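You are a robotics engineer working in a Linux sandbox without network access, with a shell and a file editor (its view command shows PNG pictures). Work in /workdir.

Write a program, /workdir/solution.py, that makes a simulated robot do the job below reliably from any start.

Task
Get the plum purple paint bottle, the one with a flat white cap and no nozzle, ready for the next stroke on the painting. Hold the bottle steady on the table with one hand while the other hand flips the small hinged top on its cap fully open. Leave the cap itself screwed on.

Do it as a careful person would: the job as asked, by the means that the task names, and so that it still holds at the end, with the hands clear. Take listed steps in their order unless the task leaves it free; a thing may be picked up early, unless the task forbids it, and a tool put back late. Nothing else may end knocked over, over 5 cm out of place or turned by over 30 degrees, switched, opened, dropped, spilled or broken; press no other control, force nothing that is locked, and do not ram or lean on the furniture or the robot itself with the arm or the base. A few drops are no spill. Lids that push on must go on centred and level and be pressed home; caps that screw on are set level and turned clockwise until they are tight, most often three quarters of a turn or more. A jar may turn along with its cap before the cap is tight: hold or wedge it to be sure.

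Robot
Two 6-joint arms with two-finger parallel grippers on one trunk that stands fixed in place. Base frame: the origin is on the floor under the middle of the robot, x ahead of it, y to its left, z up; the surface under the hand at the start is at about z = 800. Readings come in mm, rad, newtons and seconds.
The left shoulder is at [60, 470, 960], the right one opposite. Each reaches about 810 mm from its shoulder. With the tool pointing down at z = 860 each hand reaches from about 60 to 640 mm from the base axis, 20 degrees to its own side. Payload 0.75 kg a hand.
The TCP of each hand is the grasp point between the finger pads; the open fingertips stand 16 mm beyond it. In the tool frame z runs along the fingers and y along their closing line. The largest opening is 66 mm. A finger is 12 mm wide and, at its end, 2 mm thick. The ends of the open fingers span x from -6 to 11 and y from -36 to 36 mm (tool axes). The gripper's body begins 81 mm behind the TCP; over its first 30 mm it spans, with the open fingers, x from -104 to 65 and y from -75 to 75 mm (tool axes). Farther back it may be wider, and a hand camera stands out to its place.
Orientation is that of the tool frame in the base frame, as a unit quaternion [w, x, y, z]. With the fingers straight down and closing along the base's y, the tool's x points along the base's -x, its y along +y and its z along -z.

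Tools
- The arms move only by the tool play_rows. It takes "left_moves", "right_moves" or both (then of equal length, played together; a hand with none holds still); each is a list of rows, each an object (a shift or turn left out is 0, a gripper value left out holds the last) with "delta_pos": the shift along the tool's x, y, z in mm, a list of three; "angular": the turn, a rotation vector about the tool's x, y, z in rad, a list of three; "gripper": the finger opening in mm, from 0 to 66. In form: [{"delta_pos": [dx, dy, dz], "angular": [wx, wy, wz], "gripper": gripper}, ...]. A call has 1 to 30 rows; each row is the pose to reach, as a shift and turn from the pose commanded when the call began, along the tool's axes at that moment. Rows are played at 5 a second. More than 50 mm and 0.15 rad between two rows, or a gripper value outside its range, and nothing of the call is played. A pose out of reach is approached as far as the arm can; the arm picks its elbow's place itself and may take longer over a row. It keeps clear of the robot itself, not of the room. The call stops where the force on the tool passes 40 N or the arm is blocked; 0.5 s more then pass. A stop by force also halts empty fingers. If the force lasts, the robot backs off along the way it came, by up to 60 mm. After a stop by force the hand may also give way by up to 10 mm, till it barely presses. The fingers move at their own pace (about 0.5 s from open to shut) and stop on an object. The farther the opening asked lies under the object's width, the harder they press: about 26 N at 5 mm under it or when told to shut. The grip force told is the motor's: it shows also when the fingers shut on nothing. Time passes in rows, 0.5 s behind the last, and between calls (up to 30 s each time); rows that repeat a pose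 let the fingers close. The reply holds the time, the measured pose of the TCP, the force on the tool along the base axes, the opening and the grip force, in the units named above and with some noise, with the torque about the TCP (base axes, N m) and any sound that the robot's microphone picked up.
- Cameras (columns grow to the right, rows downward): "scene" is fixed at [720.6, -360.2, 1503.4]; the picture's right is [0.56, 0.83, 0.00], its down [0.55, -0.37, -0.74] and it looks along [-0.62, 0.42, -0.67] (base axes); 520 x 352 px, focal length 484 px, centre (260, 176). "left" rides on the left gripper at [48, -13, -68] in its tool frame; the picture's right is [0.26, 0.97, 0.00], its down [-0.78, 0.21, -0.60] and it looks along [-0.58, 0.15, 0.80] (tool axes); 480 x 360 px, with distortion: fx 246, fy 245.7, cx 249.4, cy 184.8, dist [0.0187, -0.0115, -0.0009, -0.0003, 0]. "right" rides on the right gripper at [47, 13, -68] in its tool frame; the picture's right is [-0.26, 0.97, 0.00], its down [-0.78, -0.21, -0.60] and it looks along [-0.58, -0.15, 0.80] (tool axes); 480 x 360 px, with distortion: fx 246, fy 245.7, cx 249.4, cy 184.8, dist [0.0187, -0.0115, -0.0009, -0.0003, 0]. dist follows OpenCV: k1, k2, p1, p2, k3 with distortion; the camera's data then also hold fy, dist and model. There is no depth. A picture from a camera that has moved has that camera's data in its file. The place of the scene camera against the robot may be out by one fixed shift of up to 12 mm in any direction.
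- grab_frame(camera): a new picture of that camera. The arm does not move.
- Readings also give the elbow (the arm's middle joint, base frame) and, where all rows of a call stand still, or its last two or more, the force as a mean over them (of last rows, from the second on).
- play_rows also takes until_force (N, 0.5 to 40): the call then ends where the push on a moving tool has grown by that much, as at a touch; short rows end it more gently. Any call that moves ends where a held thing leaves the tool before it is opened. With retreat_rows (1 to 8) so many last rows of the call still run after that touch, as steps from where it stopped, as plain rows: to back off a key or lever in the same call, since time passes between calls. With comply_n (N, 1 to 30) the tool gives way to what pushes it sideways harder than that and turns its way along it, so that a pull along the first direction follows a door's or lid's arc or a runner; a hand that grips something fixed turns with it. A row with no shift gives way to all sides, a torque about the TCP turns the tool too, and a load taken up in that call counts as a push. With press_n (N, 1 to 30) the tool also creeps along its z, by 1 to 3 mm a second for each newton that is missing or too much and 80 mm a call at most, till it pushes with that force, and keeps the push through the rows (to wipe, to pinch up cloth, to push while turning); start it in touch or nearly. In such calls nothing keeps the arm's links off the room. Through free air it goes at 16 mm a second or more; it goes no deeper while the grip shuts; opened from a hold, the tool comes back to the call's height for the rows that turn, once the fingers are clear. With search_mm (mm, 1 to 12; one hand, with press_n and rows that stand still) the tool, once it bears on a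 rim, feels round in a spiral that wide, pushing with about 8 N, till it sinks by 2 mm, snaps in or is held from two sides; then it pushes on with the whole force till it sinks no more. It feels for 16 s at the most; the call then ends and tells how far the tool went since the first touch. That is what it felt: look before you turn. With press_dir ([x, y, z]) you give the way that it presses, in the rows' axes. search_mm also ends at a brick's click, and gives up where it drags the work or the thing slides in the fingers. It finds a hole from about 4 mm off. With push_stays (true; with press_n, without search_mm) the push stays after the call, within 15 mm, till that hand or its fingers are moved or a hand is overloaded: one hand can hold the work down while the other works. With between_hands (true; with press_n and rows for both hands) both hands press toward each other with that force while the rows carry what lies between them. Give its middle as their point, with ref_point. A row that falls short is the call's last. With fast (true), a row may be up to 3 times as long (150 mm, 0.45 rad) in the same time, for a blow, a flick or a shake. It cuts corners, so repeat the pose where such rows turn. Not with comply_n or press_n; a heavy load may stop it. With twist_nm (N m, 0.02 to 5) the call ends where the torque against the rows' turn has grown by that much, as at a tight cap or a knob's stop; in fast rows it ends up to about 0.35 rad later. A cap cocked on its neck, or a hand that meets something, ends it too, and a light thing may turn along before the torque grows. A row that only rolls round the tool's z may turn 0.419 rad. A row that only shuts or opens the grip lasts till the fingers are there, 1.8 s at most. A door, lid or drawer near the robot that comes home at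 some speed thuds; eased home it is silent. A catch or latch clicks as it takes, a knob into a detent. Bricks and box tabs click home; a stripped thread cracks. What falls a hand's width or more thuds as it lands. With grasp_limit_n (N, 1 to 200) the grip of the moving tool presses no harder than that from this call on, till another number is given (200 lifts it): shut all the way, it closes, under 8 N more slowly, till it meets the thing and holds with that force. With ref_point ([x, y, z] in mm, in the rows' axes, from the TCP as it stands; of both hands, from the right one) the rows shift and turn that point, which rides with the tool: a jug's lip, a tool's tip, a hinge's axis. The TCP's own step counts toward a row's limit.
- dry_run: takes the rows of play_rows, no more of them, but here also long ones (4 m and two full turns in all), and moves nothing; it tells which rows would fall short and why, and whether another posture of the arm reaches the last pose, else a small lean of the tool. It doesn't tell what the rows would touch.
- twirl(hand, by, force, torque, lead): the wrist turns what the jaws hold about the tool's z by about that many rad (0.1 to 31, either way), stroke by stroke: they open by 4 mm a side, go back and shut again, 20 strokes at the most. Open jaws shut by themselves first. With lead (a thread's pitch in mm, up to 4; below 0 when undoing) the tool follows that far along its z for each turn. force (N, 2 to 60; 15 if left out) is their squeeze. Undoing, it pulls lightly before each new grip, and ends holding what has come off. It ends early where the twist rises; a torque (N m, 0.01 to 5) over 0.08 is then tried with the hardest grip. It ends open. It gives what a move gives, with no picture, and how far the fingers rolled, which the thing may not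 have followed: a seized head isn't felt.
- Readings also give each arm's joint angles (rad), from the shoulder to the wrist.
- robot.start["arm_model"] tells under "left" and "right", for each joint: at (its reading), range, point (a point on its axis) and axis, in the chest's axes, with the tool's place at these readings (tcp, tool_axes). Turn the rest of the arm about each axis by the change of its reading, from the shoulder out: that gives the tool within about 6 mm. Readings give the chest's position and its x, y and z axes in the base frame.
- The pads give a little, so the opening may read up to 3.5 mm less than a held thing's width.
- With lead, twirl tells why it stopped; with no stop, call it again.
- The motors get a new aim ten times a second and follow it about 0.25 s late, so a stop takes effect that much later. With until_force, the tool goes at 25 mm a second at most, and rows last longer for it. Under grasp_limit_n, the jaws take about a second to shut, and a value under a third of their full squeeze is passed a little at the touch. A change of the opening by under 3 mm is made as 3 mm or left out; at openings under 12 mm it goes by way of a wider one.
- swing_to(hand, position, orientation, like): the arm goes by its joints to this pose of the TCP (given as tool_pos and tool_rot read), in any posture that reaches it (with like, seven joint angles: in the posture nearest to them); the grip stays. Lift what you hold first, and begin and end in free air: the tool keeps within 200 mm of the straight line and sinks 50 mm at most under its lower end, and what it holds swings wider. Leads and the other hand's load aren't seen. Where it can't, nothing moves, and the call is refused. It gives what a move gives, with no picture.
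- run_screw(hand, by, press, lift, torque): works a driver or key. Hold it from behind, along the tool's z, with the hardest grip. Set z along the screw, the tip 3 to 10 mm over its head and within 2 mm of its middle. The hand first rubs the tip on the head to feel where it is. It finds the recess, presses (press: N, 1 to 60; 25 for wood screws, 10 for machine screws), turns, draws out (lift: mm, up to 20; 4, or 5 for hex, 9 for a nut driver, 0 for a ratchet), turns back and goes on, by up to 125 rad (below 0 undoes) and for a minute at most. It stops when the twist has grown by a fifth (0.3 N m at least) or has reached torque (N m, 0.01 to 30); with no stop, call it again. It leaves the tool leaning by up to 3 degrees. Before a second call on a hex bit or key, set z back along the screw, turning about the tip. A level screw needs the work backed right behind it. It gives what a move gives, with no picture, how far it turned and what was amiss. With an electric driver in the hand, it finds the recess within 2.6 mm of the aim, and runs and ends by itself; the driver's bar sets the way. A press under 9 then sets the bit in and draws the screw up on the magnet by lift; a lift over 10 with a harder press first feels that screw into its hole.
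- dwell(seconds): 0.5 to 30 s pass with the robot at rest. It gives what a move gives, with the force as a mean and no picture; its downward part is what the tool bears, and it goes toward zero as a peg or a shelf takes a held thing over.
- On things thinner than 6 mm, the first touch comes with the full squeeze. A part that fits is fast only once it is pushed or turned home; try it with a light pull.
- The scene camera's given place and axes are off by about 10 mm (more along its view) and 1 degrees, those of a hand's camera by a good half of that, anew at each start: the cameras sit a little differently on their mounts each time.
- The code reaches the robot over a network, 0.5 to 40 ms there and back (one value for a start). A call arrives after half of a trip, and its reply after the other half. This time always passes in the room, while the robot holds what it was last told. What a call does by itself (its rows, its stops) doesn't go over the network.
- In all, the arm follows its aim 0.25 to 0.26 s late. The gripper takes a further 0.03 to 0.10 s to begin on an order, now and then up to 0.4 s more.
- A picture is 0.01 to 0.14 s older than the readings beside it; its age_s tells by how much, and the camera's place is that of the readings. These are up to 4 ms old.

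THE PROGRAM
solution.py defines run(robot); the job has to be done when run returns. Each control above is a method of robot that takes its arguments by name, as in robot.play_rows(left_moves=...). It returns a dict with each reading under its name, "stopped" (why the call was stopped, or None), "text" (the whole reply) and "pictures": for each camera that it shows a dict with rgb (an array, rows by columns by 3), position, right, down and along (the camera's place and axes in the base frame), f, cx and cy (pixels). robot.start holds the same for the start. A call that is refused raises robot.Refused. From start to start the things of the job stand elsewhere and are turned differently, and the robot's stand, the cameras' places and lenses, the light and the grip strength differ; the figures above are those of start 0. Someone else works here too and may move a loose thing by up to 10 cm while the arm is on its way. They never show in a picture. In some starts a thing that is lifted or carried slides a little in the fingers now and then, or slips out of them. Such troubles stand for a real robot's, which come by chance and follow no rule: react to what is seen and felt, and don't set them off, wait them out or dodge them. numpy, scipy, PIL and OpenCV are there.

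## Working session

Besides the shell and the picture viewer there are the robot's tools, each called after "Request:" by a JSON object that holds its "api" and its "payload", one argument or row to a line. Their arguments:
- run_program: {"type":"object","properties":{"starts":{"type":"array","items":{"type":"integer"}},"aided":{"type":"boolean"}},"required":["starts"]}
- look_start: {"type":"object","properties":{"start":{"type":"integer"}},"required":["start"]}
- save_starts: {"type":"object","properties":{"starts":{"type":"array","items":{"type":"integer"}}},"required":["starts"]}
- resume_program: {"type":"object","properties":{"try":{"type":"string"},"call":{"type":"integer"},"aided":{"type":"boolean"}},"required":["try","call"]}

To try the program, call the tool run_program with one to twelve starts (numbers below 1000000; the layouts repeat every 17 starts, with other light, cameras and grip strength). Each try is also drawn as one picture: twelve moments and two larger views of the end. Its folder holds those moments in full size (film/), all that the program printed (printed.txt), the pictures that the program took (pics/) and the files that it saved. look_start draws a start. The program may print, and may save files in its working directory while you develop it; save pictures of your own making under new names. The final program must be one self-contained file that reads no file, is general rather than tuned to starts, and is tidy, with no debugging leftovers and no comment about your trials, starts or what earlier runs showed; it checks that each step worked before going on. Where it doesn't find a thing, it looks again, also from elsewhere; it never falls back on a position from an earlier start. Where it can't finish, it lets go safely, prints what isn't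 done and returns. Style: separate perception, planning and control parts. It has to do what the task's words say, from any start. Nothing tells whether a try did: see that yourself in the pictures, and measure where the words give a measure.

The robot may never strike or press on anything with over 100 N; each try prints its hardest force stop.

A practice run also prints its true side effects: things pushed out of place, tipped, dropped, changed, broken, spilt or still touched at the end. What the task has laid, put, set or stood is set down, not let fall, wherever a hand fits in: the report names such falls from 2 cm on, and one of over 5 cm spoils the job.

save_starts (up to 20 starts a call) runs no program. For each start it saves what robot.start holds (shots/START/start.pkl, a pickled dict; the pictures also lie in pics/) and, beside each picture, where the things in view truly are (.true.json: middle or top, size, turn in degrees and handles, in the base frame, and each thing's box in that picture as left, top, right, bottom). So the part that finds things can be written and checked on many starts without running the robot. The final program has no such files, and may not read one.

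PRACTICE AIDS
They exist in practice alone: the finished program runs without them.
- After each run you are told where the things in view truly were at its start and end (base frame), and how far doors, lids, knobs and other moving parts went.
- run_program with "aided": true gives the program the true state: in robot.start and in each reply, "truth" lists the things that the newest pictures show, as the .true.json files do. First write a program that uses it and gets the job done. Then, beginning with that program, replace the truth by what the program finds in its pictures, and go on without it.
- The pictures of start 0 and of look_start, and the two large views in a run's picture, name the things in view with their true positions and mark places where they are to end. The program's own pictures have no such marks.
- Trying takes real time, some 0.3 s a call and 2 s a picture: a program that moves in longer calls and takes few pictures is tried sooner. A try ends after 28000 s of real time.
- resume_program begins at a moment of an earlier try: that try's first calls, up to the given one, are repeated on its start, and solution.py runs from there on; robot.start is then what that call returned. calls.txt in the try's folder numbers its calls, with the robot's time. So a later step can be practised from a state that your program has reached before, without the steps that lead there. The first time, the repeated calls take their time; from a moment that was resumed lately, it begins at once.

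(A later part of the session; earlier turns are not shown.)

```bash
cd /workdir && cat dev/build.sh && wc -l src/*.py && cat src/p1_base.py src/p2_see.py
```

```text
cd /workdir; cat src/p1_base.py src/p2_see.py src/p3_plan.py src/p4_control.py src/p5_job.py $1 > solution.py; python -c "import solution"; rm -rf __pycache__
  142 src/p1_base.py
  503 src/p2_see.py
  165 src/p3_plan.py
  291 src/p4_control.py
  161 src/p5_job.py
 1262 total
"""Hold the plum paint bottle with one hand and flip its hinged top open with the other.

Units are mm, N and rad, except headings, pitches, rolls and lid angles, which are in degrees.
"""
from collections import namedtuple
from contextlib import suppress
from itertools import product

import cv2
import numpy as np
from scipy.ndimage import gaussian_filter, map_coordinates
from scipy.optimize import least_squares
from scipy.spatial.transform import Rotation

HANDS = ("left", "right")
UP = np.array([0.0, 0.0, 1.0])
TABLE_Z = 800.0
WORK_MIDDLE = np.array([450.0, 0.0, TABLE_Z])
OPEN_GAP = 66.0
ATTEMPTS = 4


class Setback(Exception):
    """A step has not worked out."""


# ======================================================================================
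# Geometry
# ======================================================================================

def unit(v):
    v = np.asarray(v, float)
    return v / np.linalg.norm(v, axis=-1, keepdims=True)


def wrap(degrees):
    return (degrees + 180.0) % 360.0 - 180.0


def level_dir(heading):
    a = np.radians(heading)
    return np.stack([np.cos(a), np.sin(a), np.zeros_like(a)], axis=-1)


def heading_of(v):
    return float(np.degrees(np.arctan2(v[1], v[0])))


def turn(rotvec):
    return cv2.Rodrigues(np.asarray(rotvec, float))[0]


def rotvec_of(matrix):
    return Rotation.from_matrix(matrix).as_rotvec()


def matrix_of(quaternion):
    return Rotation.from_quat(np.roll(quaternion, -1)).as_matrix()


def quaternion_of(matrix):
    return np.roll(Rotation.from_matrix(matrix).as_quat(), 1).tolist()


def tool_axes(heading, pitch, roll):
    """Fingers along heading, pitch below level; at roll 0 the hand's camera is underneath."""
    ahead, p = level_dir(heading), np.radians(pitch)
    z = ahead * np.cos(p) - UP * np.sin(p)
    x = -ahead * np.sin(p) - UP * np.cos(p)
    return np.column_stack([x, np.cross(z, x), z]) @ turn([0.0, 0.0, np.radians(roll)])


class Kinematics:
    """One arm: waist, shoulder, (unused), elbow and a spherical wrist."""

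    def __init__(self, model, chest_position, chest_axes):
        chest = np.array(chest_axes, float)
        self.limits = np.array(model["range"], float)
        self.points = chest_position + np.array(model["point"]) @ chest
        self.axes = np.array(model["axis"]) @ chest
        self.axes /= np.maximum(np.linalg.norm(self.axes, axis=1, keepdims=True), 1e-9)
        self.tcp = chest_position + np.array(model["tcp"]) @ chest
        self.tool = Rotation.from_matrix((np.array(model["tool_axes"]) @ chest).T).as_matrix()
        self.tcp, self.tool, self.points, self.axes = self.chain(-np.array(model["at"]))
        self.shoulder = self.points[1]

    def chain(self, q):
        """TCP, tool axes, joint points and joint axes at the joint angles q."""
        rot, shift, points, axes = np.eye(3), np.zeros(3), [], []
        for point, axis, angle in zip(self.points, self.axes, q):
            points.append(rot @ point + shift)
            axes.append(rot @ axis)
            rot = rot @ turn(axis * angle)
            shift = points[-1] - rot @ point
        return rot @ self.tcp + shift, rot @ self.tool, np.array(points), np.array(axes)

    def forward(self, q):
        return self.chain(q)[:2]

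    def jacobian(self, q):
        """Shift of the TCP (mm) per radian of each joint, 3 x 7."""
        tcp, _, points, axes = self.chain(q)
        return np.cross(axes, tcp - points).T

    def solutions(self, position, axes, margin=0.0):
        """Joint angles for a pose that keep the margin (rad) from every joint's end."""
        upper, fore = self.points[3] - self.shoulder, self.points[5] - self.points[3]
        wrist = position + axes @ self.tool.T @ (self.points[5] - self.tcp) - self.shoulder
        a, b, d = np.linalg.norm(upper), np.linalg.norm(fore), np.linalg.norm(wrist)
        if d >= a + b:
            return []
        slope = np.arctan2(np.hypot(wrist[0], wrist[1]), wrist[2])
        waist = np.arctan2(wrist[1], wrist[0]) * self.axes[0, 2]
        shoulder = slope - np.arccos((a * a + d * d - b * b) / (2 * a * d)) - np.arctan2(upper[0], upper[2])
        elbow = (slope + np.arccos((b * b + d * d - a * a) / (2 * b * d))
                 - np.arctan2(fore[0], fore[2]) - shoulder)
        arm = turn(self.axes[0] * waist) @ turn(self.axes[1] * (shoulder + elbow))
        basis = np.column_stack([np.cross(self.axes[5], self.axes[4]), self.axes[5], self.axes[4]])
        m = basis.T @ arm.T @ axes @ self.tool.T @ basis
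        found = []
        for s in (1.0, -1.0):
            q = np.array([waist, shoulder, 0.0, elbow, np.arctan2(s * m[1, 2], s * m[0, 2]),
                          s * np.arctan2(np.hypot(m[0, 2], m[1, 2]), m[2, 2]),
                          np.arctan2(s * m[2, 1], -s * m[2, 0])])
            room = np.minimum(q - self.limits[:, 0], self.limits[:, 1] - q)
            if np.delete(room, 2).min() >= margin:
                found.append(q)
        return found

    def inverse(self, position, axes, near):
        """The joint angles for a pose that lie next to `near`, or the nearest reachable ones."""
        q = np.array(near, float)
        for _ in range(60):
            tcp, tool, points, joint_axes = self.chain(q)
            error = np.r_[position - tcp, 200.0 * rotvec_of(axes @ tool.T)]
            if np.linalg.norm(error) < 0.02:
                break
            jac = np.vstack([np.cross(joint_axes, tcp - points).T, 200.0 * joint_axes.T])
            step = jac.T @ np.linalg.solve(jac @ jac.T + 100.0 * np.eye(6), error)
            q = np.clip(q + step * min(1.0, 0.3 / np.abs(step).max()), *self.limits.T)
        return q


# ======================================================================================
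# Perception
# ======================================================================================

# The bottle's parts as (radius, height), with the height counted from the top of the shut lid.
BOTTLE_HEIGHT = 170.0
BODY = np.array([(25.5, -170.0), (27.3, -168.8), (28.0, -166.5), (28.0, -43.0), (27.6, -38.4), (26.5, -34.4),
                 (24.8, -30.9), (22.6, -27.8), (20.0, -25.3), (17.3, -23.5), (14.8, -22.4)])
CAP = np.array([(15.15, -21.0), (15.55, -20.6), (15.55, -7.3), (15.15, -6.9)])
LID = np.array([(15.55, -6.0), (15.55, -2.2), (14.9, -0.67), (13.35, 0.0)])
# The thumb tab as a box (middle, half sizes) and the hinge, with x pointing out along the tab.
TAB = np.array([(16.5, 0.0, -1.6), (1.8, 6.05, 0.75)])
HINGE = np.array([-15.3, 0.0, -6.0])
BODY_PART, CAP_PART, LID_PART, TAB_PART = range(4)
# Lid angles: still as good as shut, room for a finger under it, where lifting the tab leaves it, at its stop.
LID_SHUT, LID_AJAR, LID_LIFTED, LID_OPEN = 15.0, 32.0, 50.0, 130.0

# Where each hand's camera nominally sits in its tool frame: place, then rows right, down, along.
MOUNTS = {"left": (np.array([47.5, -12.65, -68.0]),
                   np.array([[0.256, 0.967, 0.0], [-0.776, 0.2055, -0.597], [-0.577, 0.153, 0.8025]])),
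          "right": (np.array([47.5, 12.65, -68.0]),
                    np.array([[-0.256, 0.967, 0.0], [-0.776, -0.2055, -0.597], [-0.577, -0.153, 0.8025]]))}


class Camera:
    """A lens at a place; the rows of `axes` are the picture's right, down and viewing direction."""

    def __init__(self, picture, position, axes):
        self.picture, self.position, self.axes = picture, position, axes
        self.focal = np.array([picture["f"], picture.get("fy", picture["f"])])
        self.centre = np.array([picture["cx"], picture["cy"]])
        self.size = np.array(picture["rgb"].shape[1::-1])
        self.dist = picture.get("dist", np.zeros(5))

    def project(self, points):
        local = (points - self.position) @ self.axes.T
        depth = np.maximum(local[..., 2], 5.0)
        x, y = np.clip(local[..., 0] / depth, -1.8, 1.8), np.clip(local[..., 1] / depth, -1.8, 1.8)
        k1, k2, p1, p2, k3 = self.dist
        r2 = x * x + y * y
        gain = 1 + r2 * (k1 + r2 * (k2 + r2 * k3))
        return np.stack([x * gain + 2 * p1 * x * y + p2 * (r2 + 2 * x * x),
                         y * gain + p1 * (r2 + 2 * y * y) + 2 * p2 * x * y], axis=-1) * self.focal + self.centre

    def ray(self, pixel):
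        return unit(np.r_[(np.asarray(pixel) - self.centre) / self.focal, 1.0] @ self.axes)

    def shows(self, pixels, border=3):
        return np.all((pixels > border) & (pixels < self.size - 1 - border), axis=-1)


def given_camera(picture):
    axes = np.array([picture["right"], picture["down"], picture["along"]])
    return Camera(picture, np.array(picture["position"], float), Rotation.from_matrix(axes).as_matrix())


def sample(image, pixels):
    return map_coordinates(image, [pixels[..., 1], pixels[..., 0]], order=1, mode="nearest")


def outward_normals(camera, points, outward):
    """Pixels of outline points, and the outline's normals in the picture."""
    pixels = camera.project(points)
    along = camera.project(points + 0.2 * np.cross(outward, unit(points - camera.position))) - pixels
    normals = np.c_[along[:, 1], -along[:, 0]] / np.maximum(np.linalg.norm(along, axis=1), 1e-9)[:, None]
    flip = np.sum((camera.project(points + 0.2 * outward) - pixels) * normals, axis=1) < 0
    return pixels, np.where(flip[:, None], -normals, normals)


def strongest_edges(strength, pixels, normals, reach):
    """Along each normal, the pixel where strength(inner, outer) peaks, and that peak."""
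    offsets = np.arange(-reach - 0.5, reach + 0.75, 0.5)
    line = pixels[:, None] + normals[:, None] * offsets[None, :, None]
    values = strength(line - 1.25 * normals[:, None], line + 1.25 * normals[:, None])
    k = (values * (1 - 0.4 * (offsets / reach) ** 2))[:, 1:-1].argmax(axis=1) + 1
    rows = np.arange(len(pixels))
    a, b, c = values[rows, k - 1], values[rows, k], values[rows, k + 1]
    fraction = np.clip(0.5 * (a - c) / np.minimum(a - 2 * b + c, -1e-6), -1, 1)
    return pixels + normals * (offsets[k] + 0.5 * fraction)[:, None], b


# ---- the hand's camera, measured against the fingers ---------------------------------

def finger_outline(gap):
    """Points on the fingers' edges that a hand's camera sees against the room, with their outward ways."""
    points, outward = [], []
    for side in (-1.0, 1.0):
        near, far = np.array([6.5, side * gap / 2, 16.0]), np.array([-3.1, side * gap / 2, 16.0])
        inner, outer = np.array([-0.352, side * 0.094, -1.0]), np.array([0.206, side * 0.421, -1.0])
        edges = [(near + 0.2 * (far - near), near + 0.8 * (far - near), 10, (0.0, -side, 1.0)),
                 (far + 2 * inner, far + 45 * inner, 20, (-1.0, -side, 0.0)),
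                 (near + [0, side * 2.35, 0] + 2 * outer, near + [0, side * 2.35, 0] + 30 * outer, 20, (1.0, side, 1.0))]
        for first, last, count, way in edges:
            points += list(np.linspace(first, last, count))
            across = np.cross(np.cross(last - first, way), last - first)
            outward += [(unit(last - first), unit(across))] * count
    return np.array(points), np.array(outward)


class HandEye:
    """The true place of a hand's camera on its gripper; `share` of the fingers' outline bears it out."""

    SPREAD = np.array([5.0, 5.0, 5.0, 0.006, 0.006, 0.006])

    def __init__(self, hand):
        self.place, axes = MOUNTS[hand]
        self.axes = Rotation.from_matrix(axes).as_matrix()
        self.error, self.share = np.zeros(6), 0.0

    def on_tool(self, picture, error=None):
        error = self.error if error is None else error
        return Camera(picture, self.place + error[:3], self.axes @ turn(error[3:]).T)

    def tool_pose(self, picture):
        given = given_camera(picture)
        axes = given.axes.T @ self.axes
        return given.position - axes @ self.place, axes

    def in_base(self, picture):
        position, axes = self.tool_pose(picture)
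        camera = self.on_tool(picture)
        return Camera(picture, position + axes @ camera.position, camera.axes @ axes.T)

    def outline(self, picture, gap, error=None):
        camera = self.on_tool(picture, error)
        points, ways = finger_outline(gap)
        pixels = camera.project(points)
        along = unit(camera.project(points + 0.2 * ways[:, 0]) - pixels)
        normals = np.c_[along[:, 1], -along[:, 0]]
        middles = camera.project(np.c_[np.full(len(points), 2.0), np.sign(points[:, 1]) * gap / 2, np.zeros(len(points))])
        return points, pixels, normals * np.sign(np.sum((pixels - middles) * normals, axis=1))[:, None]

    def calibrate(self, picture, gap):
        """Fit the camera's place to the fingers' outline, and keep the fit if it is the best so far."""
        light = gaussian_filter(np.sqrt(picture["rgb"].mean(axis=2) + 4.0), 0.8)

        def rise(inner, outer):
            return sample(light, outer) - sample(light, inner)

        def merit(error):
            _, pixels, normals = self.outline(picture, gap, error)
            return np.clip(rise(pixels - 4 * normals, pixels + 4 * normals), -2.0, 2.5).mean()

        across, along = np.arange(-16.0, 16.1, 2.0), np.arange(-20.0, 20.1, 4.0)
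        error = max((np.r_[np.array(shift) @ self.axes, 0, 0, 0] for shift in product(across, across, along)), key=merit)
        for reach in (8, 4, 2):
            points, pixels, normals = self.outline(picture, gap, error)
            targets, peaks = strongest_edges(rise, pixels, normals, reach)
            good = (peaks > 0.8) & self.on_tool(picture).shows(pixels)

            def misfit(e):
                off = np.sum((self.on_tool(picture, e).project(points) - targets) * normals, axis=1)[good]
                return np.r_[off / (0.2 * reach), e / self.SPREAD]

            error = least_squares(misfit, error, loss="cauchy", x_scale=self.SPREAD).x
        share = np.sum(np.abs(misfit(error)[:good.sum()]) < 2.0) / len(good)
        if share > max(self.share, 0.55):
            self.error, self.share = error, share

    def finger_mask(self, picture, gap):
        """The pixels that the hand's own fingers cover."""
        camera, mask = self.on_tool(picture), np.zeros(picture["rgb"].shape[:2], np.uint8)
        for side in (-1.0, 1.0):
            corners = [(x + slope * back, side * (gap / 2 + y + flare * back), 16.0 - back) for back in (0, 20, 40, 52)
                       for x, slope, y, flare in ((6.5, 0.33, 0, 0.094), (-3.1, -0.352, 0, 0.094), (6.5, 0.206, 2.35, 0.421))]
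            cv2.fillConvexPoly(mask, cv2.convexHull(camera.project(np.array(corners)).round().astype(np.int32)), 1)
        return cv2.dilate(mask, np.ones((7, 7), np.uint8))


# ---- the bottle ----------------------------------------------------------------------

class View:
< truncated lines 324-382 >
...osine) < 1:
                rows.append([[s * np.arccos(cosine), r, z, *way] for s in (-1, 1)])
    angle, r, z, nr, nz = np.vstack(rows).T
    c, s = np.cos(angle + facing), np.sin(angle + facing)
    return np.c_[r * c, r * s, z], np.c_[nr * c, nr * s, nz]


def box_outline(box, eye):
    """Outline of a box (middle, half sizes) as seen from `eye`: points and outward ways."""
    (middle, half), points, ways = box, [], []
    for run, a, b in product(range(3), (-1, 1), (-1, 1)):
        edge, first, second = np.roll(np.eye(3), -run, axis=0) * [[1], [a], [b]]
        corner = middle + (first + second) * half
        if ((eye - corner) @ first) * ((eye - corner) @ second) < 0:
            way = unit(np.cross(edge, eye - corner))
            offsets = np.arange(0.7 - half[run], half[run] - 0.5, 1.2)
            points += [corner + edge * offset for offset in offsets]
            ways += [way * np.sign(way @ (first + second))] * len(offsets)
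    return np.reshape(points, (-1, 3)), np.reshape(ways, (-1, 3))


def inside_part(part, points, grow):
    if part == TAB_PART:
        return np.all(np.abs(points - TAB[0]) < TAB[1] + max(grow, 0.0), axis=-1)
    profile = (BODY, CAP, LID)[part]
    radius = np.interp(points[..., 2], profile[:, 1], profile[:, 0], left=-9.0, right=-9.0)
    return np.hypot(points[..., 0], points[..., 1]) < radius + grow


class Bottle:
    """The middle of the shut lid's top, the bottle's axis, the tab's heading (if known) and the lid's angle."""

    def __init__(self, top, axis=UP, tab=None, lid=0.0):
        self.top, self.axis, self.tab, self.lid = np.array(top, float), unit(axis), tab, lid
        across = unit(np.cross(self.axis, level_dir(tab or 0.0)))
        self.frame = np.array([np.cross(across, self.axis), across, self.axis])
        self.lid_frame = turn([0.0, np.radians(lid), 0.0]) @ self.frame
        self.lid_origin = self.top + HINGE @ (self.frame - self.lid_frame)
        self.body_share = self.cap_share = self.lid_share = self.merit = 0.0

    def at(self, height):
        """The point of the axis at a height over the bottle's foot."""
        return self.top + self.axis * (height - BOTTLE_HEIGHT)

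    def but(self, **changes):
        return Bottle(**{"top": self.top, "axis": self.axis, "tab": self.tab, "lid": self.lid, **changes})

    def moved(self, change):
        """Shifted, leaned (rad) and, as far as `change` goes on, turned and opened (degrees)."""
        turned, opened = np.r_[change[5:], 0.0, 0.0][:2]
        return Bottle(self.top + change[:3], turn([change[3], change[4], 0.0]) @ self.axis,
                      None if self.tab is None else self.tab + turned, self.lid + opened)

    def directions(self, vectors, parts):
        return np.where((parts >= LID_PART)[:, None], vectors @ self.lid_frame, vectors @ self.frame)

    def place(self, points, parts):
        """Points of these parts in the base frame."""
        return self.directions(points, parts) + np.where((parts >= LID_PART)[:, None], self.lid_origin, self.top)

    def local(self, points, part):
        if part >= LID_PART:
            return (points - self.lid_origin) @ self.lid_frame.T
        return (points - self.top) @ self.frame.T

    def outline(self, camera):
        """Points that stand out against their background, their outward ways, and the part of each."""
        eye, lid_eye = self.local(camera.position, CAP_PART), self.local(camera.position, LID_PART)
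        pieces = [lathe_outline(BODY, eye, 48, 3.5), lathe_outline(CAP, eye, 56, 1.7), lathe_outline(LID, lid_eye, 56, 1.7)]
        if self.tab is not None:
            pieces.append(box_outline(TAB, lid_eye))
        points, ways = (np.vstack(column) for column in zip(*pieces))
        parts = np.concatenate([np.full(len(piece[0]), part) for part, piece in enumerate(pieces)])
        spots, steps = self.place(points, parts), np.arange(-60.0, 120.0, 1.5)
        sights = spots[:, None] + unit(camera.position - spots)[:, None] * steps[:, None]
        clear = (parts != BODY_PART) | (np.hypot(points[:, 0], points[:, 1]) > CAP[:, 0].max())
        for part in range(len(pieces)):
            grow = np.where(parts == BODY_PART, 0.5, -0.25)[:, None] if part in (CAP_PART, LID_PART) else 0.5
            crossed = inside_part(part, self.local(sights, part), grow)
            clear &= (parts == part) | ~crossed[:, steps > 0 if part == BODY_PART else slice(None)].any(axis=1)
        return points[clear], ways[clear], parts[clear]

    def outline_in(self, camera, outline):
        """Pixels and normals of an outline."""
        points, ways, parts = outline
        return outward_normals(camera, self.place(points, parts), self.directions(ways, parts))


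def bottle_guesses(view, guess, spread, count=4):
    """Slide the expected outline over the picture at several distances; the best few poses."""
    camera, found = view.camera, []
    anchor = guess.at(BOTTLE_HEIGHT - 20.0)
    distance = np.linalg.norm(anchor - camera.position)
    reach = int(min(90.0, spread * camera.focal[0] / distance))
    steps = np.arange(-reach, reach + 1, 2.5)
    shifts = np.stack(np.meshgrid(steps, steps), axis=-1).reshape(-1, 2)
    for depth in np.linspace(-1.0, 1.0, 5) * min(0.125, spread / distance):
        bottle = guess.but(top=guess.top + (anchor - camera.position) * depth)
        points, _, parts = outline = [column[::2] for column in bottle.outline(camera)]
        pixels, normals = bottle.outline_in(camera, outline)
        spots = pixels[:, None] + shifts[None]
        values = view.edge_rating(parts, guess.lid > 20.0)(spots - 2.5 * normals[:, None], spots + 2.5 * normals[:, None])
        values = np.where(view.shows(spots), np.clip(values, -0.3, 1.2), 0.25)
        weights = np.where(points[:, 2] > -70.0, 1.0, 0.4)
        merits = weights @ values / weights.sum()
        for _ in range(2):
            k = merits.argmax()
            centre = bottle.at(BOTTLE_HEIGHT - 20.0)
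            pixel = camera.project(centre)
            shift = (camera.ray(pixel + shifts[k]) - camera.ray(pixel)) * np.linalg.norm(centre - camera.position)
            found.append((merits[k], bottle.but(top=bottle.top + shift)))
            merits = np.where(np.linalg.norm(shifts - shifts[k], axis=1) < 9, -9.0, merits)
    return [bottle for _, bottle in sorted(found, key=lambda pair: -pair[0])[:count]]


def refine_bottle(view, bottle, slack=15.0, with_lid=False, reaches=(9, 6, 4, 2.5, 1.5)):
    """Pull the outline onto the picture's edges and rate how well it lies on them."""
    camera, first = view.camera, bottle
    scale = np.array([1.0, 1.0, 1.0, 0.01, 0.01, 2.0, 2.0])[:7 if with_lid else 5]
    for reach in reaches:
        points, _, parts = outline = bottle.outline(camera)
        pixels, normals = bottle.outline_in(camera, outline)
        targets, peaks = strongest_edges(view.edge_rating(parts, bottle.lid > 20.0), pixels, normals, reach)
        shown = view.shows(pixels)
        weights = np.clip(peaks - 0.15, 0.0, 0.7) / 0.7 * shown
        start = bottle

        def offsets(trial):
            return np.sum((camera.project(trial.place(points, parts)) - targets) * normals, axis=1)

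        def misfit(change):
            trial = start.moved(change)
            off = offsets(trial) / (0.25 * reach)
            angles = [(trial.tab - first.tab) / 5.0, (trial.lid - first.lid) / 10.0] if with_lid else []
            return np.r_[np.sign(off) * np.sqrt(weights * np.log1p(off * off)), (trial.top - first.top) / slack,
                         trial.axis[:2] / 0.06, angles]

        bottle = start.moved(least_squares(misfit, np.zeros(len(scale)), x_scale=scale, max_nfev=12).x)
    agrees = weights * (np.abs(offsets(bottle)) < 1.0)
    bottle.body_share, bottle.cap_share, bottle.lid_share = (
        agrees[chosen].sum() / max((shown & chosen).sum(), 25)
        for chosen in (parts == BODY_PART, parts != BODY_PART, parts >= LID_PART))
    bottle.merit = 0.5 * (bottle.cap_share + bottle.body_share)
    return bottle


def fit_bottle(view, guess, spread):
    """The bottle's pose in a view, looked for within `spread` of a guess."""
    starts = [guess] + bottle_guesses(view, guess, spread)
    return max((refine_bottle(view, start, spread) for start in starts), key=lambda bottle: bottle.merit)


def likely_spots(view, count=3):
    """Places within both arms' reach where something plum with a white top seems to stand."""
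    x, y = np.meshgrid(np.arange(180.0, 700.0, 5.0), np.arange(-300.0, 301.0, 5.0), indexing="ij")
    feet = np.stack([x, y, np.full_like(x, TABLE_Z)], axis=-1)
    sideways = unit(np.cross(UP, view.camera.position - feet) + 1e-6)

    def mean(image, offsets, heights):
        pixels = view.camera.project(np.array([feet + sideways * s + UP * h for s in offsets for h in heights]))
        shown = view.shows(pixels)
        return (sample(image, pixels) * shown).sum(axis=0) / np.maximum(shown.sum(axis=0), 1), shown.mean(axis=0)

    tint, heights = np.clip(view.tint, 0.0, 0.6), (50.0, 70.0, 90.0, 110.0, 125.0)
    body, body_shown = mean(tint, (-22.0, -12.0, 12.0, 22.0), heights)
    beside = np.maximum(mean(tint, (-37.0,), heights)[0], mean(tint, (37.0,), heights)[0])
    cap, cap_shown = mean(view.white, (-9.0, 0.0, 9.0), (160.0, 166.0))
    cap_tint = mean(tint, (-9.0, 0.0, 9.0), (160.0, 166.0))[0]
    rating = (np.minimum(body - beside, body - cap_tint) * np.clip((cap - mean(view.white, (-20.0, 20.0), heights)[0]) / 3.0, 0, 1)
              * np.minimum(1.0, 3.0 * body_shown) * (cap_shown > 0.3))
    spots = []
    while len(spots) < count and rating.max() > 0.02:
        spots.append(feet.reshape(-1, 3)[rating.argmax()] + UP * BOTTLE_HEIGHT)
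        rating[np.linalg.norm(feet[..., :2] - spots[-1][:2], axis=-1) < 45.0] = 0.0
    return spots


def find_bottle(view):
    """The best fitting bottle anywhere in a view, or None."""
    fits = [fit_bottle(view, Bottle(spot), 15.0) for spot in likely_spots(view)]
    return max(fits, key=lambda bottle: bottle.merit, default=None)


def find_tab(view, bottle):
    """From above: the heading at which a white tab juts over the plum shoulder, and how clearly it does."""
    headings = np.arange(0.0, 360.0, 2.0)
    frames = np.array([bottle.but(tab=heading).frame for heading in headings])

    def patch(radii, angles):
        points = np.array([r * level_dir(float(a)) + UP * TAB[0, 2] for r in radii for a in angles])
        spots = bottle.top + points @ frames
        behind = spots + 18.0 * unit(spots - view.camera.position)
        pixels = view.camera.project(spots)
        usable = view.shows(pixels).all(axis=1) & (inside_part(CAP_PART, bottle.local(behind, CAP_PART), 0.0).mean(axis=1) < 0.6)
        return np.where(usable, sample(view.white, pixels).mean(axis=1), np.nan)

    halves = [patch((16.8, 17.6), side * np.array([7, 11, 15])) for side in (-1, 1)]
    around = [patch((17.2, 18.2), side * np.array([27, 32])) for side in (-1, 1)] + [patch((20.3, 21.0), (-12, 0, 12))]
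    contrast = np.nan_to_num(np.min(halves, axis=0) - np.max(around, axis=0))
    lid_white = max(sample(view.white, view.camera.project(bottle.top[None]))[0], 1.0)
    rating = gaussian_filter(contrast, 1.0, mode="wrap") / lid_white
    best = headings[rating.argmax()]
    return wrap(best), rating.max() - max(rating[np.abs(wrap(headings - best)) > 30.0].max(), 0.0)


def fit_lid(view, bottle, slack):
    """From the side: the bottle with its lid at the angle that fits best; a lid seldom goes back."""
    ranked, lowest = [], bottle.lid - 20.0
    for angle in np.arange(0.0, 141.0, 5.0):
        trial = bottle.but(lid=angle)
        _, _, parts = outline = trial.outline(view.camera)
        pixels, normals = trial.outline_in(view.camera, outline)
        peaks = strongest_edges(view.edge_rating(parts, angle > 20.0), pixels, normals, 4.0)[1]
        lid = (parts >= LID_PART) & view.shows(pixels)
        ranked.append((np.clip(peaks[lid], 0.0, 2.0).sum() / (lid.sum() + 10.0), angle))
    starts = []
    for _, angle in sorted(ranked, reverse=True):
        alike = [start for start in starts if (start < lowest) == (angle < lowest)]
        if len(alike) < (2 if angle < lowest else 4) and all(abs(angle - start) > 12.0 for start in alike):
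            starts.append(angle)
    fits = [refine_bottle(view, bottle.but(lid=angle), slack, True) for angle in starts]
    return max(fits, key=lambda fit: (fit.lid > -8.0, fit.merit + fit.lid_share - 0.3 * (fit.lid < lowest)))


class Sight:
    """Takes pictures and tells what they show of the bottle; each answer is None where they don't."""

    def __init__(self, link):
        self.link, self.eyes = link, {hand: HandEye(hand) for hand in HANDS}

    def view(self, camera):
        picture = self.link.picture(camera)
        if camera not in self.eyes:
            return View(given_camera(picture))
        eye, gap = self.eyes[camera], self.link.state[f"{camera}_finger_gap"]
        if eye.share < 0.8:
            eye.calibrate(picture, gap)
        return View(eye.in_base(picture), eye.finger_mask(picture, gap))

    def search(self):
        """The top of the bottle, where most cameras agree on it."""
        fits = [find_bottle(self.view(camera)) for camera in ("scene",) + HANDS]
        fits = [fit for fit in fits if fit and fit.merit > 0.45]
        groups = [[fit for fit in fits if np.linalg.norm(fit.top - seed.top) < 80.0] for seed in fits]
        if not groups:
            return None
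        best = max(groups, key=lambda group: sum(fit.merit ** 2 for fit in group))
        return np.r_[np.median([fit.top[:2] for fit in best], axis=0), TABLE_Z + BOTTLE_HEIGHT]

    def track(self, hand, guess, spread):
        """The bottle near a guess, as a hand's camera sees it; close up, the body alone will do."""
        bottle = fit_bottle(self.view(hand), guess, spread)
        seen = bottle.merit > 0.38 or bottle.body_share > 0.55
        return bottle if seen and np.linalg.norm(bottle.top - guess.top) < 1.5 * spread + 5.0 else None

    def from_above(self, hand, guess, spread):
        """The bottle, with the tab's heading only if that is plain to see, and a spot for a better look."""
        view = self.view(hand)
        bottle = fit_bottle(view, guess.but(tab=guess.tab if guess.lid > LID_SHUT else None), spread)
        if bottle.merit < 0.45:
            return None, None
        eye = bottle.local(view.camera.position, CAP_PART)
        spot = bottle.top + bottle.axis * eye[2]
        if bottle.tab is None and np.hypot(eye[0], eye[1]) < 0.15 * eye[2]:
            heading, clearness = find_tab(view, bottle)
            return bottle.but(tab=heading if clearness > 0.12 else None), spot + 8.0 * level_dir(heading)
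        return bottle, spot

    def lid(self, hand, guess, slack=4.0):
        """The bottle with its lid's angle, as a hand's camera sees it from the side."""
        bottle = fit_lid(self.view(hand), guess, slack)
        return bottle if bottle.lid_share > 0.5 else None
```

```bash
cd /workdir && sed -n 178,245p src/p2_see.py; cat src/p3_plan.py
```

```text
        rgb = camera.picture["rgb"].astype(np.float32)
        self.hidden = np.zeros(rgb.shape[:2], np.uint8) if hidden is None else hidden
        red, green, blue = self.colour = np.sqrt(gaussian_filter(rgb, (0.7, 0.7, 0)) + 6.0).transpose(2, 0, 1)
        logs = 2 * np.log(self.colour)
        self.tint = gaussian_filter(0.5 * (logs[0] + logs[2]) - logs[1], 0.6)
        self.light = (red + green + blue) / 3
        self.white = 1.6 * self.colour.min(axis=0) - 0.6 * self.colour.max(axis=0)

    def shows(self, pixels):
        index = np.clip(pixels.round().astype(int), 0, self.camera.size - 1)
        return self.camera.shows(pixels) & (self.hidden[index[..., 1], index[..., 0]] == 0)

    def body_edge(self, inner, outer):
        """How much a step looks like the rim of the plum-tinted body."""
        tint = sample(self.tint, inner) - sample(self.tint, outer)
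        light = sample(self.light, outer) - sample(self.light, inner)
        return 6.0 * tint + 0.5 * np.maximum(light, 0.0)

    def cap_edge(self, inner, outer, shaded=0.3):
        """How much a step looks like the rim of a white part, which may lie in the shade."""
        white = sample(self.white, inner) - sample(self.white, outer)
        return 0.6 * np.maximum(white, -shaded * white)

    def edge_rating(self, parts, lid_raised):
        """A function that rates steps (inner, outer) across the outline points of these parts."""
        def strength(inner, outer):
            values = np.empty(inner.shape[:-1])
            body, lid = parts == BODY_PART, parts >= LID_PART
            values[body] = self.body_edge(inner[body], outer[body])
            values[~body] = self.cap_edge(inner[~body], outer[~body])
            if lid_raised:
                values[lid] = self.cap_edge(inner[lid], outer[lid], 1.0)
            return values
        return strength


def lathe_outline(profile, eye, around, along):
    """Outline of a convex solid of revolution about z as seen from `eye`: points and outward ways."""
    distance, facing = np.hypot(eye[0], eye[1]), np.arctan2(eye[1], eye[0])
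    closed = np.vstack([[0.0, profile[0, 1]], profile, [0.0, profile[-1, 1]]])
    steps = np.diff(closed, axis=0)
    ways = unit(np.c_[steps[:, 1], -steps[:, 0]])
    angles = np.arange(around) * 2 * np.pi / around
    flat_eye = np.c_[distance * np.cos(angles), np.full(around, eye[2])]
    seen = np.einsum("apk,pk->ap", flat_eye[:, None] - closed[None, :-1], ways) > 0
    a, p = np.nonzero(seen[:, 1:] != seen[:, :-1])
    sight = unit(flat_eye[a] - profile[p])
    normal = np.c_[sight[:, 1], -sight[:, 0]]
    normal *= np.sign(np.sum(normal * (ways[p] + ways[p + 1]), axis=1))[:, None]
    rows = [np.c_[angles[a], profile[p], normal]]
    for start, step, way in zip(profile[:-1], steps[1:-1], ways[1:-1]):
        count = int(round(np.linalg.norm(step) / along))
        for r, z in start + step * ((np.arange(count) + 0.5) / max(count, 1))[:, None]:
            cosine = (r - way[1] * (eye[2] - z) / way[0]) / max(distance, 1e-6)
            if abs(cosine) < 1:
                rows.append([[s * np.arccos(cosine), r, z, *way] for s in (-1, 1)])
    angle, r, z, nr, nz = np.vstack(rows).T
    c, s = np.cos(angle + facing), np.sin(angle + facing)
    return np.c_[r * c, r * s, z], np.c_[nr * c, nr * s, nz]


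def box_outline(box, eye):
    """Outline of a box (middle, half sizes) as seen from `eye`: points and outward ways."""
    (middle, half), points, ways = box, [], []
    for run, a, b in product(range(3), (-1, 1), (-1, 1)):
        edge, first, second = np.roll(np.eye(3), -run, axis=0) * [[1], [a], [b]]
        corner = middle + (first + second) * half
        if ((eye - corner) @ first) * ((eye - corner) @ second) < 0:


# ======================================================================================
# Planning
# ======================================================================================

# Balls (x, y, z, radius) that cover the open gripper, in the tool frame.
HAND_BALLS = np.array([
    [2, -35, 8, 8], [2, 35, 8, 8], [0, -41, -12, 13], [0, 41, -12, 13], [0, -47, -38, 21], [0, 47, -38, 21],
    [0, -48, -68, 26], [0, 48, -68, 26], [0, -48, -105, 38], [0, 48, -105, 38], [0, 0, -110, 40],
    [-74, 0, -100, 38], [42, 0, -90, 28], [0, 0, -155, 45], [0, 0, -200, 45]], float)
SIDE = {"left": 1.0, "right": -1.0}
HOLD_HEIGHT = 95.0
HOLD_PITCH = 15.0
FLIP_PITCH = 14.0

# The way of the holding hand, as (height over the table, distance back from the bottle's axis).
HOLD_READY = (220.0, 170.0)
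HOLD_FAR = (HOLD_HEIGHT, 130.0)
HOLD_ON = (HOLD_HEIGHT, 0.0)

# The way of the flipping finger, as (distance from the bottle's axis towards the tab, height over the shut
# lid, distance back along the fingers).
FLIP_READY = (23.0, 45.0, 50.0)
FLIP_FAR = (23.0, 0.0, 50.0)
FLIP_NEAR = (23.0, -12.0, 14.0)
BELOW_TAB = (23.0, -12.0, 0.0)
AGAINST_CAP = (14.0, -11.0, 0.0)
PRY = [(14.0, 1.0, 0.0), (11.5, 6.0, 0.0), (9.5, 11.0, 0.0), (7.5, 17.0, 0.0), (6.0, 24.0, 0.0), (4.0, 32.0, 0.0)]
RAISE = [(3.0, 16.0, 0.0), (0.0, 20.0, 0.0)]
OFF_TAB = [(17.0, 17.0, 0.0), (19.0, 9.0, 0.0)]
SWEEP = [(-17.0, 12.0, 0.0), (-24.0, 12.0, 0.0)]
TO_STOP = [(out, 12.0, 0.0) for out in np.arange(-27.0, -43.0, -3.0)]
BACK_OFF = [(-5.0, 18.0, 0.0), (10.0, 20.0, 25.0)]
FLIP_AWAY = (23.0, 10.0, 45.0)

Plan = namedtuple("Plan", "flipper flip_heading hold_heading")


def other(hand):
    return HANDS[1 - HANDS.index(hand)]


def arm_balls(kin, q):
    """Balls that cover the hand and the forearm, in the base frame."""
    tcp, axes, points, _ = kin.chain(q)
    hand = np.c_[tcp + HAND_BALLS[:, :3] @ axes.T, HAND_BALLS[:, 3]]
    return np.vstack([hand, np.c_[np.linspace(points[5], points[3], 7)[1:], np.full(6, 38.0)]])


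def bottle_balls(spot, held):
    """Balls that cover the bottle with its lid and, while it is loose, the places round it."""
    balls = [[spot[0], spot[1], TABLE_Z + height, 35.0] for height in np.linspace(20.0, 165.0, 6)]
    if not held:
        ring = spot[:2] + 75.0 * level_dir(np.arange(0.0, 360.0, 45.0))[:, :2]
        balls += [[x, y, TABLE_Z + 125.0, 45.0] for x, y in ring]
    return np.array(balls)


def gap_between(a, b):
    return float((np.linalg.norm(a[:, None, :3] - b[None, :, :3], axis=2) - a[:, None, 3] - b[None, :, 3]).min())


def posture(kin, position, axes):
    """The most relaxed joint angles for a pose and how awkward they are; None if out of reach."""
    best = None
    for q in kin.solutions(position, axes, margin=0.1):
        strain = (8.0 * max(0.0, 0.9 - q[3]) ** 2 + 12.0 * max(0.0, 0.45 - abs(q[5])) ** 2
                  + 0.5 * max(0.0, abs(q[4]) - 2.2) + 0.5 * max(0.0, abs(q[6]) - 2.6) + 0.02 * abs(q[4]))
        if q[3] > 0.4 and (best is None or strain < best[1]):
            best = q, strain
    return best


def plan_swings(kin, start, goal, obstacles):
    """Routes of postures, the best first: straight by the joints if that is clear, else over the top."""
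    def raised(q, lift):
        return np.clip(q - lift * np.eye(7)[1], *kin.limits.T)

    def room(route):
        stops = np.vstack([np.linspace(a, b, 16)[1:] for a, b in zip([start] + route, route)])
        return min(gap_between(arm_balls(kin, q), obstacles) for q in stops)

    enough = min([45.0] + [gap_between(arm_balls(kin, q), obstacles) for q in (start, goal)]) - 3.0
    routes = [[goal]] + [[raised(start, lift), raised(goal, lift), goal] for lift in (0.15, 0.3, 0.45)]
    rated = sorted(((min(room(route), enough), route) for route in routes), key=lambda pair: -pair[0])
    return [route for rating, route in rated if rating >= min(rated[0][0], 15.0)]


def lookout(kin, spot, reach=300.0):
    """A posture drawn back towards the shoulder, with the hand's camera facing a spot."""
    heading = heading_of(spot - kin.shoulder)
    position = np.r_[kin.shoulder[:2], TABLE_Z + 320.0] + reach * level_dir(heading)
    return posture(kin, position, tool_axes(heading, 75.0, 0.0))[0]


def plan_top_view(hand, kin, spot, obstacles):
    """Joint angles that put the hand's camera over a spot, as nearly as the arm can while well bent, or None."""
    radial, options = heading_of(spot - kin.shoulder), []
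    for pitch, short, height in product((55, 47, 40, 33, 26, 20), (0, 8, 15, 30, 50, 80, 120), (150, 175, 200)):
        axes = tool_axes(radial, pitch, -165.0 * SIDE[hand])
        eye = np.r_[spot[:2], TABLE_Z + BOTTLE_HEIGHT + height] - level_dir(radial) * short
        found = posture(kin, eye - axes @ MOUNTS[hand][0], axes)
        if found and found[0][3] > 0.75 and gap_between(arm_balls(kin, found[0]), obstacles) > 28.0:
            cost = found[1] + (short / 12.0) ** 2 + ((pitch - 50.0) / 20.0) ** 2 + (height - 150.0) / 30.0
            options.append((cost, found[0]))
    return min(options, key=lambda option: option[0])[1] if options else None


def hold_pose(heading, bottle, spot):
    """Fingers on either side of the bottle, square to its axis as it is seen, with the camera underneath."""
    along = tool_axes(heading, HOLD_PITCH, 0.0)[:, 2]
    across = unit(np.cross(bottle.axis, along))
    return bottle.at(spot[0]) - level_dir(heading) * spot[1], np.column_stack([np.cross(across, along), across, along])


def nail_point(hand, heading, tab):
    """The spot on the rim of the lower finger's face that leads towards the cap (tool frame)."""
    towards = tool_axes(heading, FLIP_PITCH, -90.0 * SIDE[hand]).T @ -level_dir(tab)
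    skew = np.degrees(np.arctan2(towards[0], towards[2]))
    x = np.interp(skew, [-85, -65, -25, 0, 25, 65, 85], [-5.2, -3.4, -3.1, 1.7, 6.5, 6.8, 8.2])
    z = np.interp(abs(skew), [55, 65, 85], [16.0, 15.0, 10.0])
    return np.array([x, SIDE[hand] * OPEN_GAP / 2, z])


def flip_pose(hand, heading, bottle, spot):
    """Fingers one above the other, with the lower one's leading spot at a spot of its way."""
    axes = tool_axes(heading, FLIP_PITCH, -90.0 * SIDE[hand])
    nail = bottle.top + np.array([spot[0], 0.0, spot[1]]) @ bottle.frame - level_dir(heading) * spot[2]
    return nail - axes @ nail_point(hand, heading, bottle.tab), axes


def way_under_lid(angle):
    """Into the gap between the cap and the raised lid, at half its height."""
    rim = HINGE[2] + (LID[0, 0] - HINGE[0]) * np.sin(np.radians(min(angle, 90.0)))
    height = float(np.clip(0.5 * rim + 1.5, 5.0, 12.0))
    return [(OFF_TAB[-1][0], height, 0.0), (-3.0, height, 0.0)]


def plan_job(kins, bottle, settled=None):
    """Choose who flips and the headings from which the hands come; a `settled` plan keeps its hold."""
    bottle, options = Bottle(np.r_[bottle.top[:2], TABLE_Z + BOTTLE_HEIGHT], tab=bottle.tab), []
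    for hand in [settled.flipper] if settled else HANDS:
        kin, mate = kins[hand], kins[other(hand)]
        holds, radial = [], heading_of(bottle.top - mate.shoulder)
        for heading in [settled.hold_heading] if settled else radial + np.arange(-50, 51, 10.0):
            way = [HOLD_ON] + ([] if settled else [HOLD_FAR, HOLD_READY])
            found = [posture(mate, *hold_pose(heading, bottle, spot)) for spot in way]
            if all(found):
                cost = 0.5 * found[0][1] + (wrap(heading - radial) / 60.0) ** 2
                holds.append((heading, arm_balls(mate, found[0][0]), cost))
        for swerve in np.arange(-70, 71, 5.0):
            heading = heading_of(bottle.top - kin.shoulder) + swerve
            skew = abs(wrap(bottle.tab + 180.0 - heading))
            way = ((35.0, -12.0, 0.0), AGAINST_CAP, RAISE[0], TO_STOP[-2], FLIP_READY)
            found = [posture(kin, *flip_pose(hand, heading, bottle, spot)) for spot in way]
            if skew > 110.0 or not all(found):
                continue
            cost = (skew / 65.0) ** 4 + (skew / 90.0) ** 2 + (swerve / 60.0) ** 2 + max(f[1] for f in found[:-1])
            balls = np.vstack([arm_balls(kin, f[0]) for f in found])
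            for held, held_balls, held_cost in holds:
                room = gap_between(balls, held_balls)
                if room > 8.0:
                    options.append((cost + held_cost + (max(0.0, 35.0 - room) / 20.0) ** 2, Plan(hand, heading, held)))
    return min(options)[1] if options else None
```

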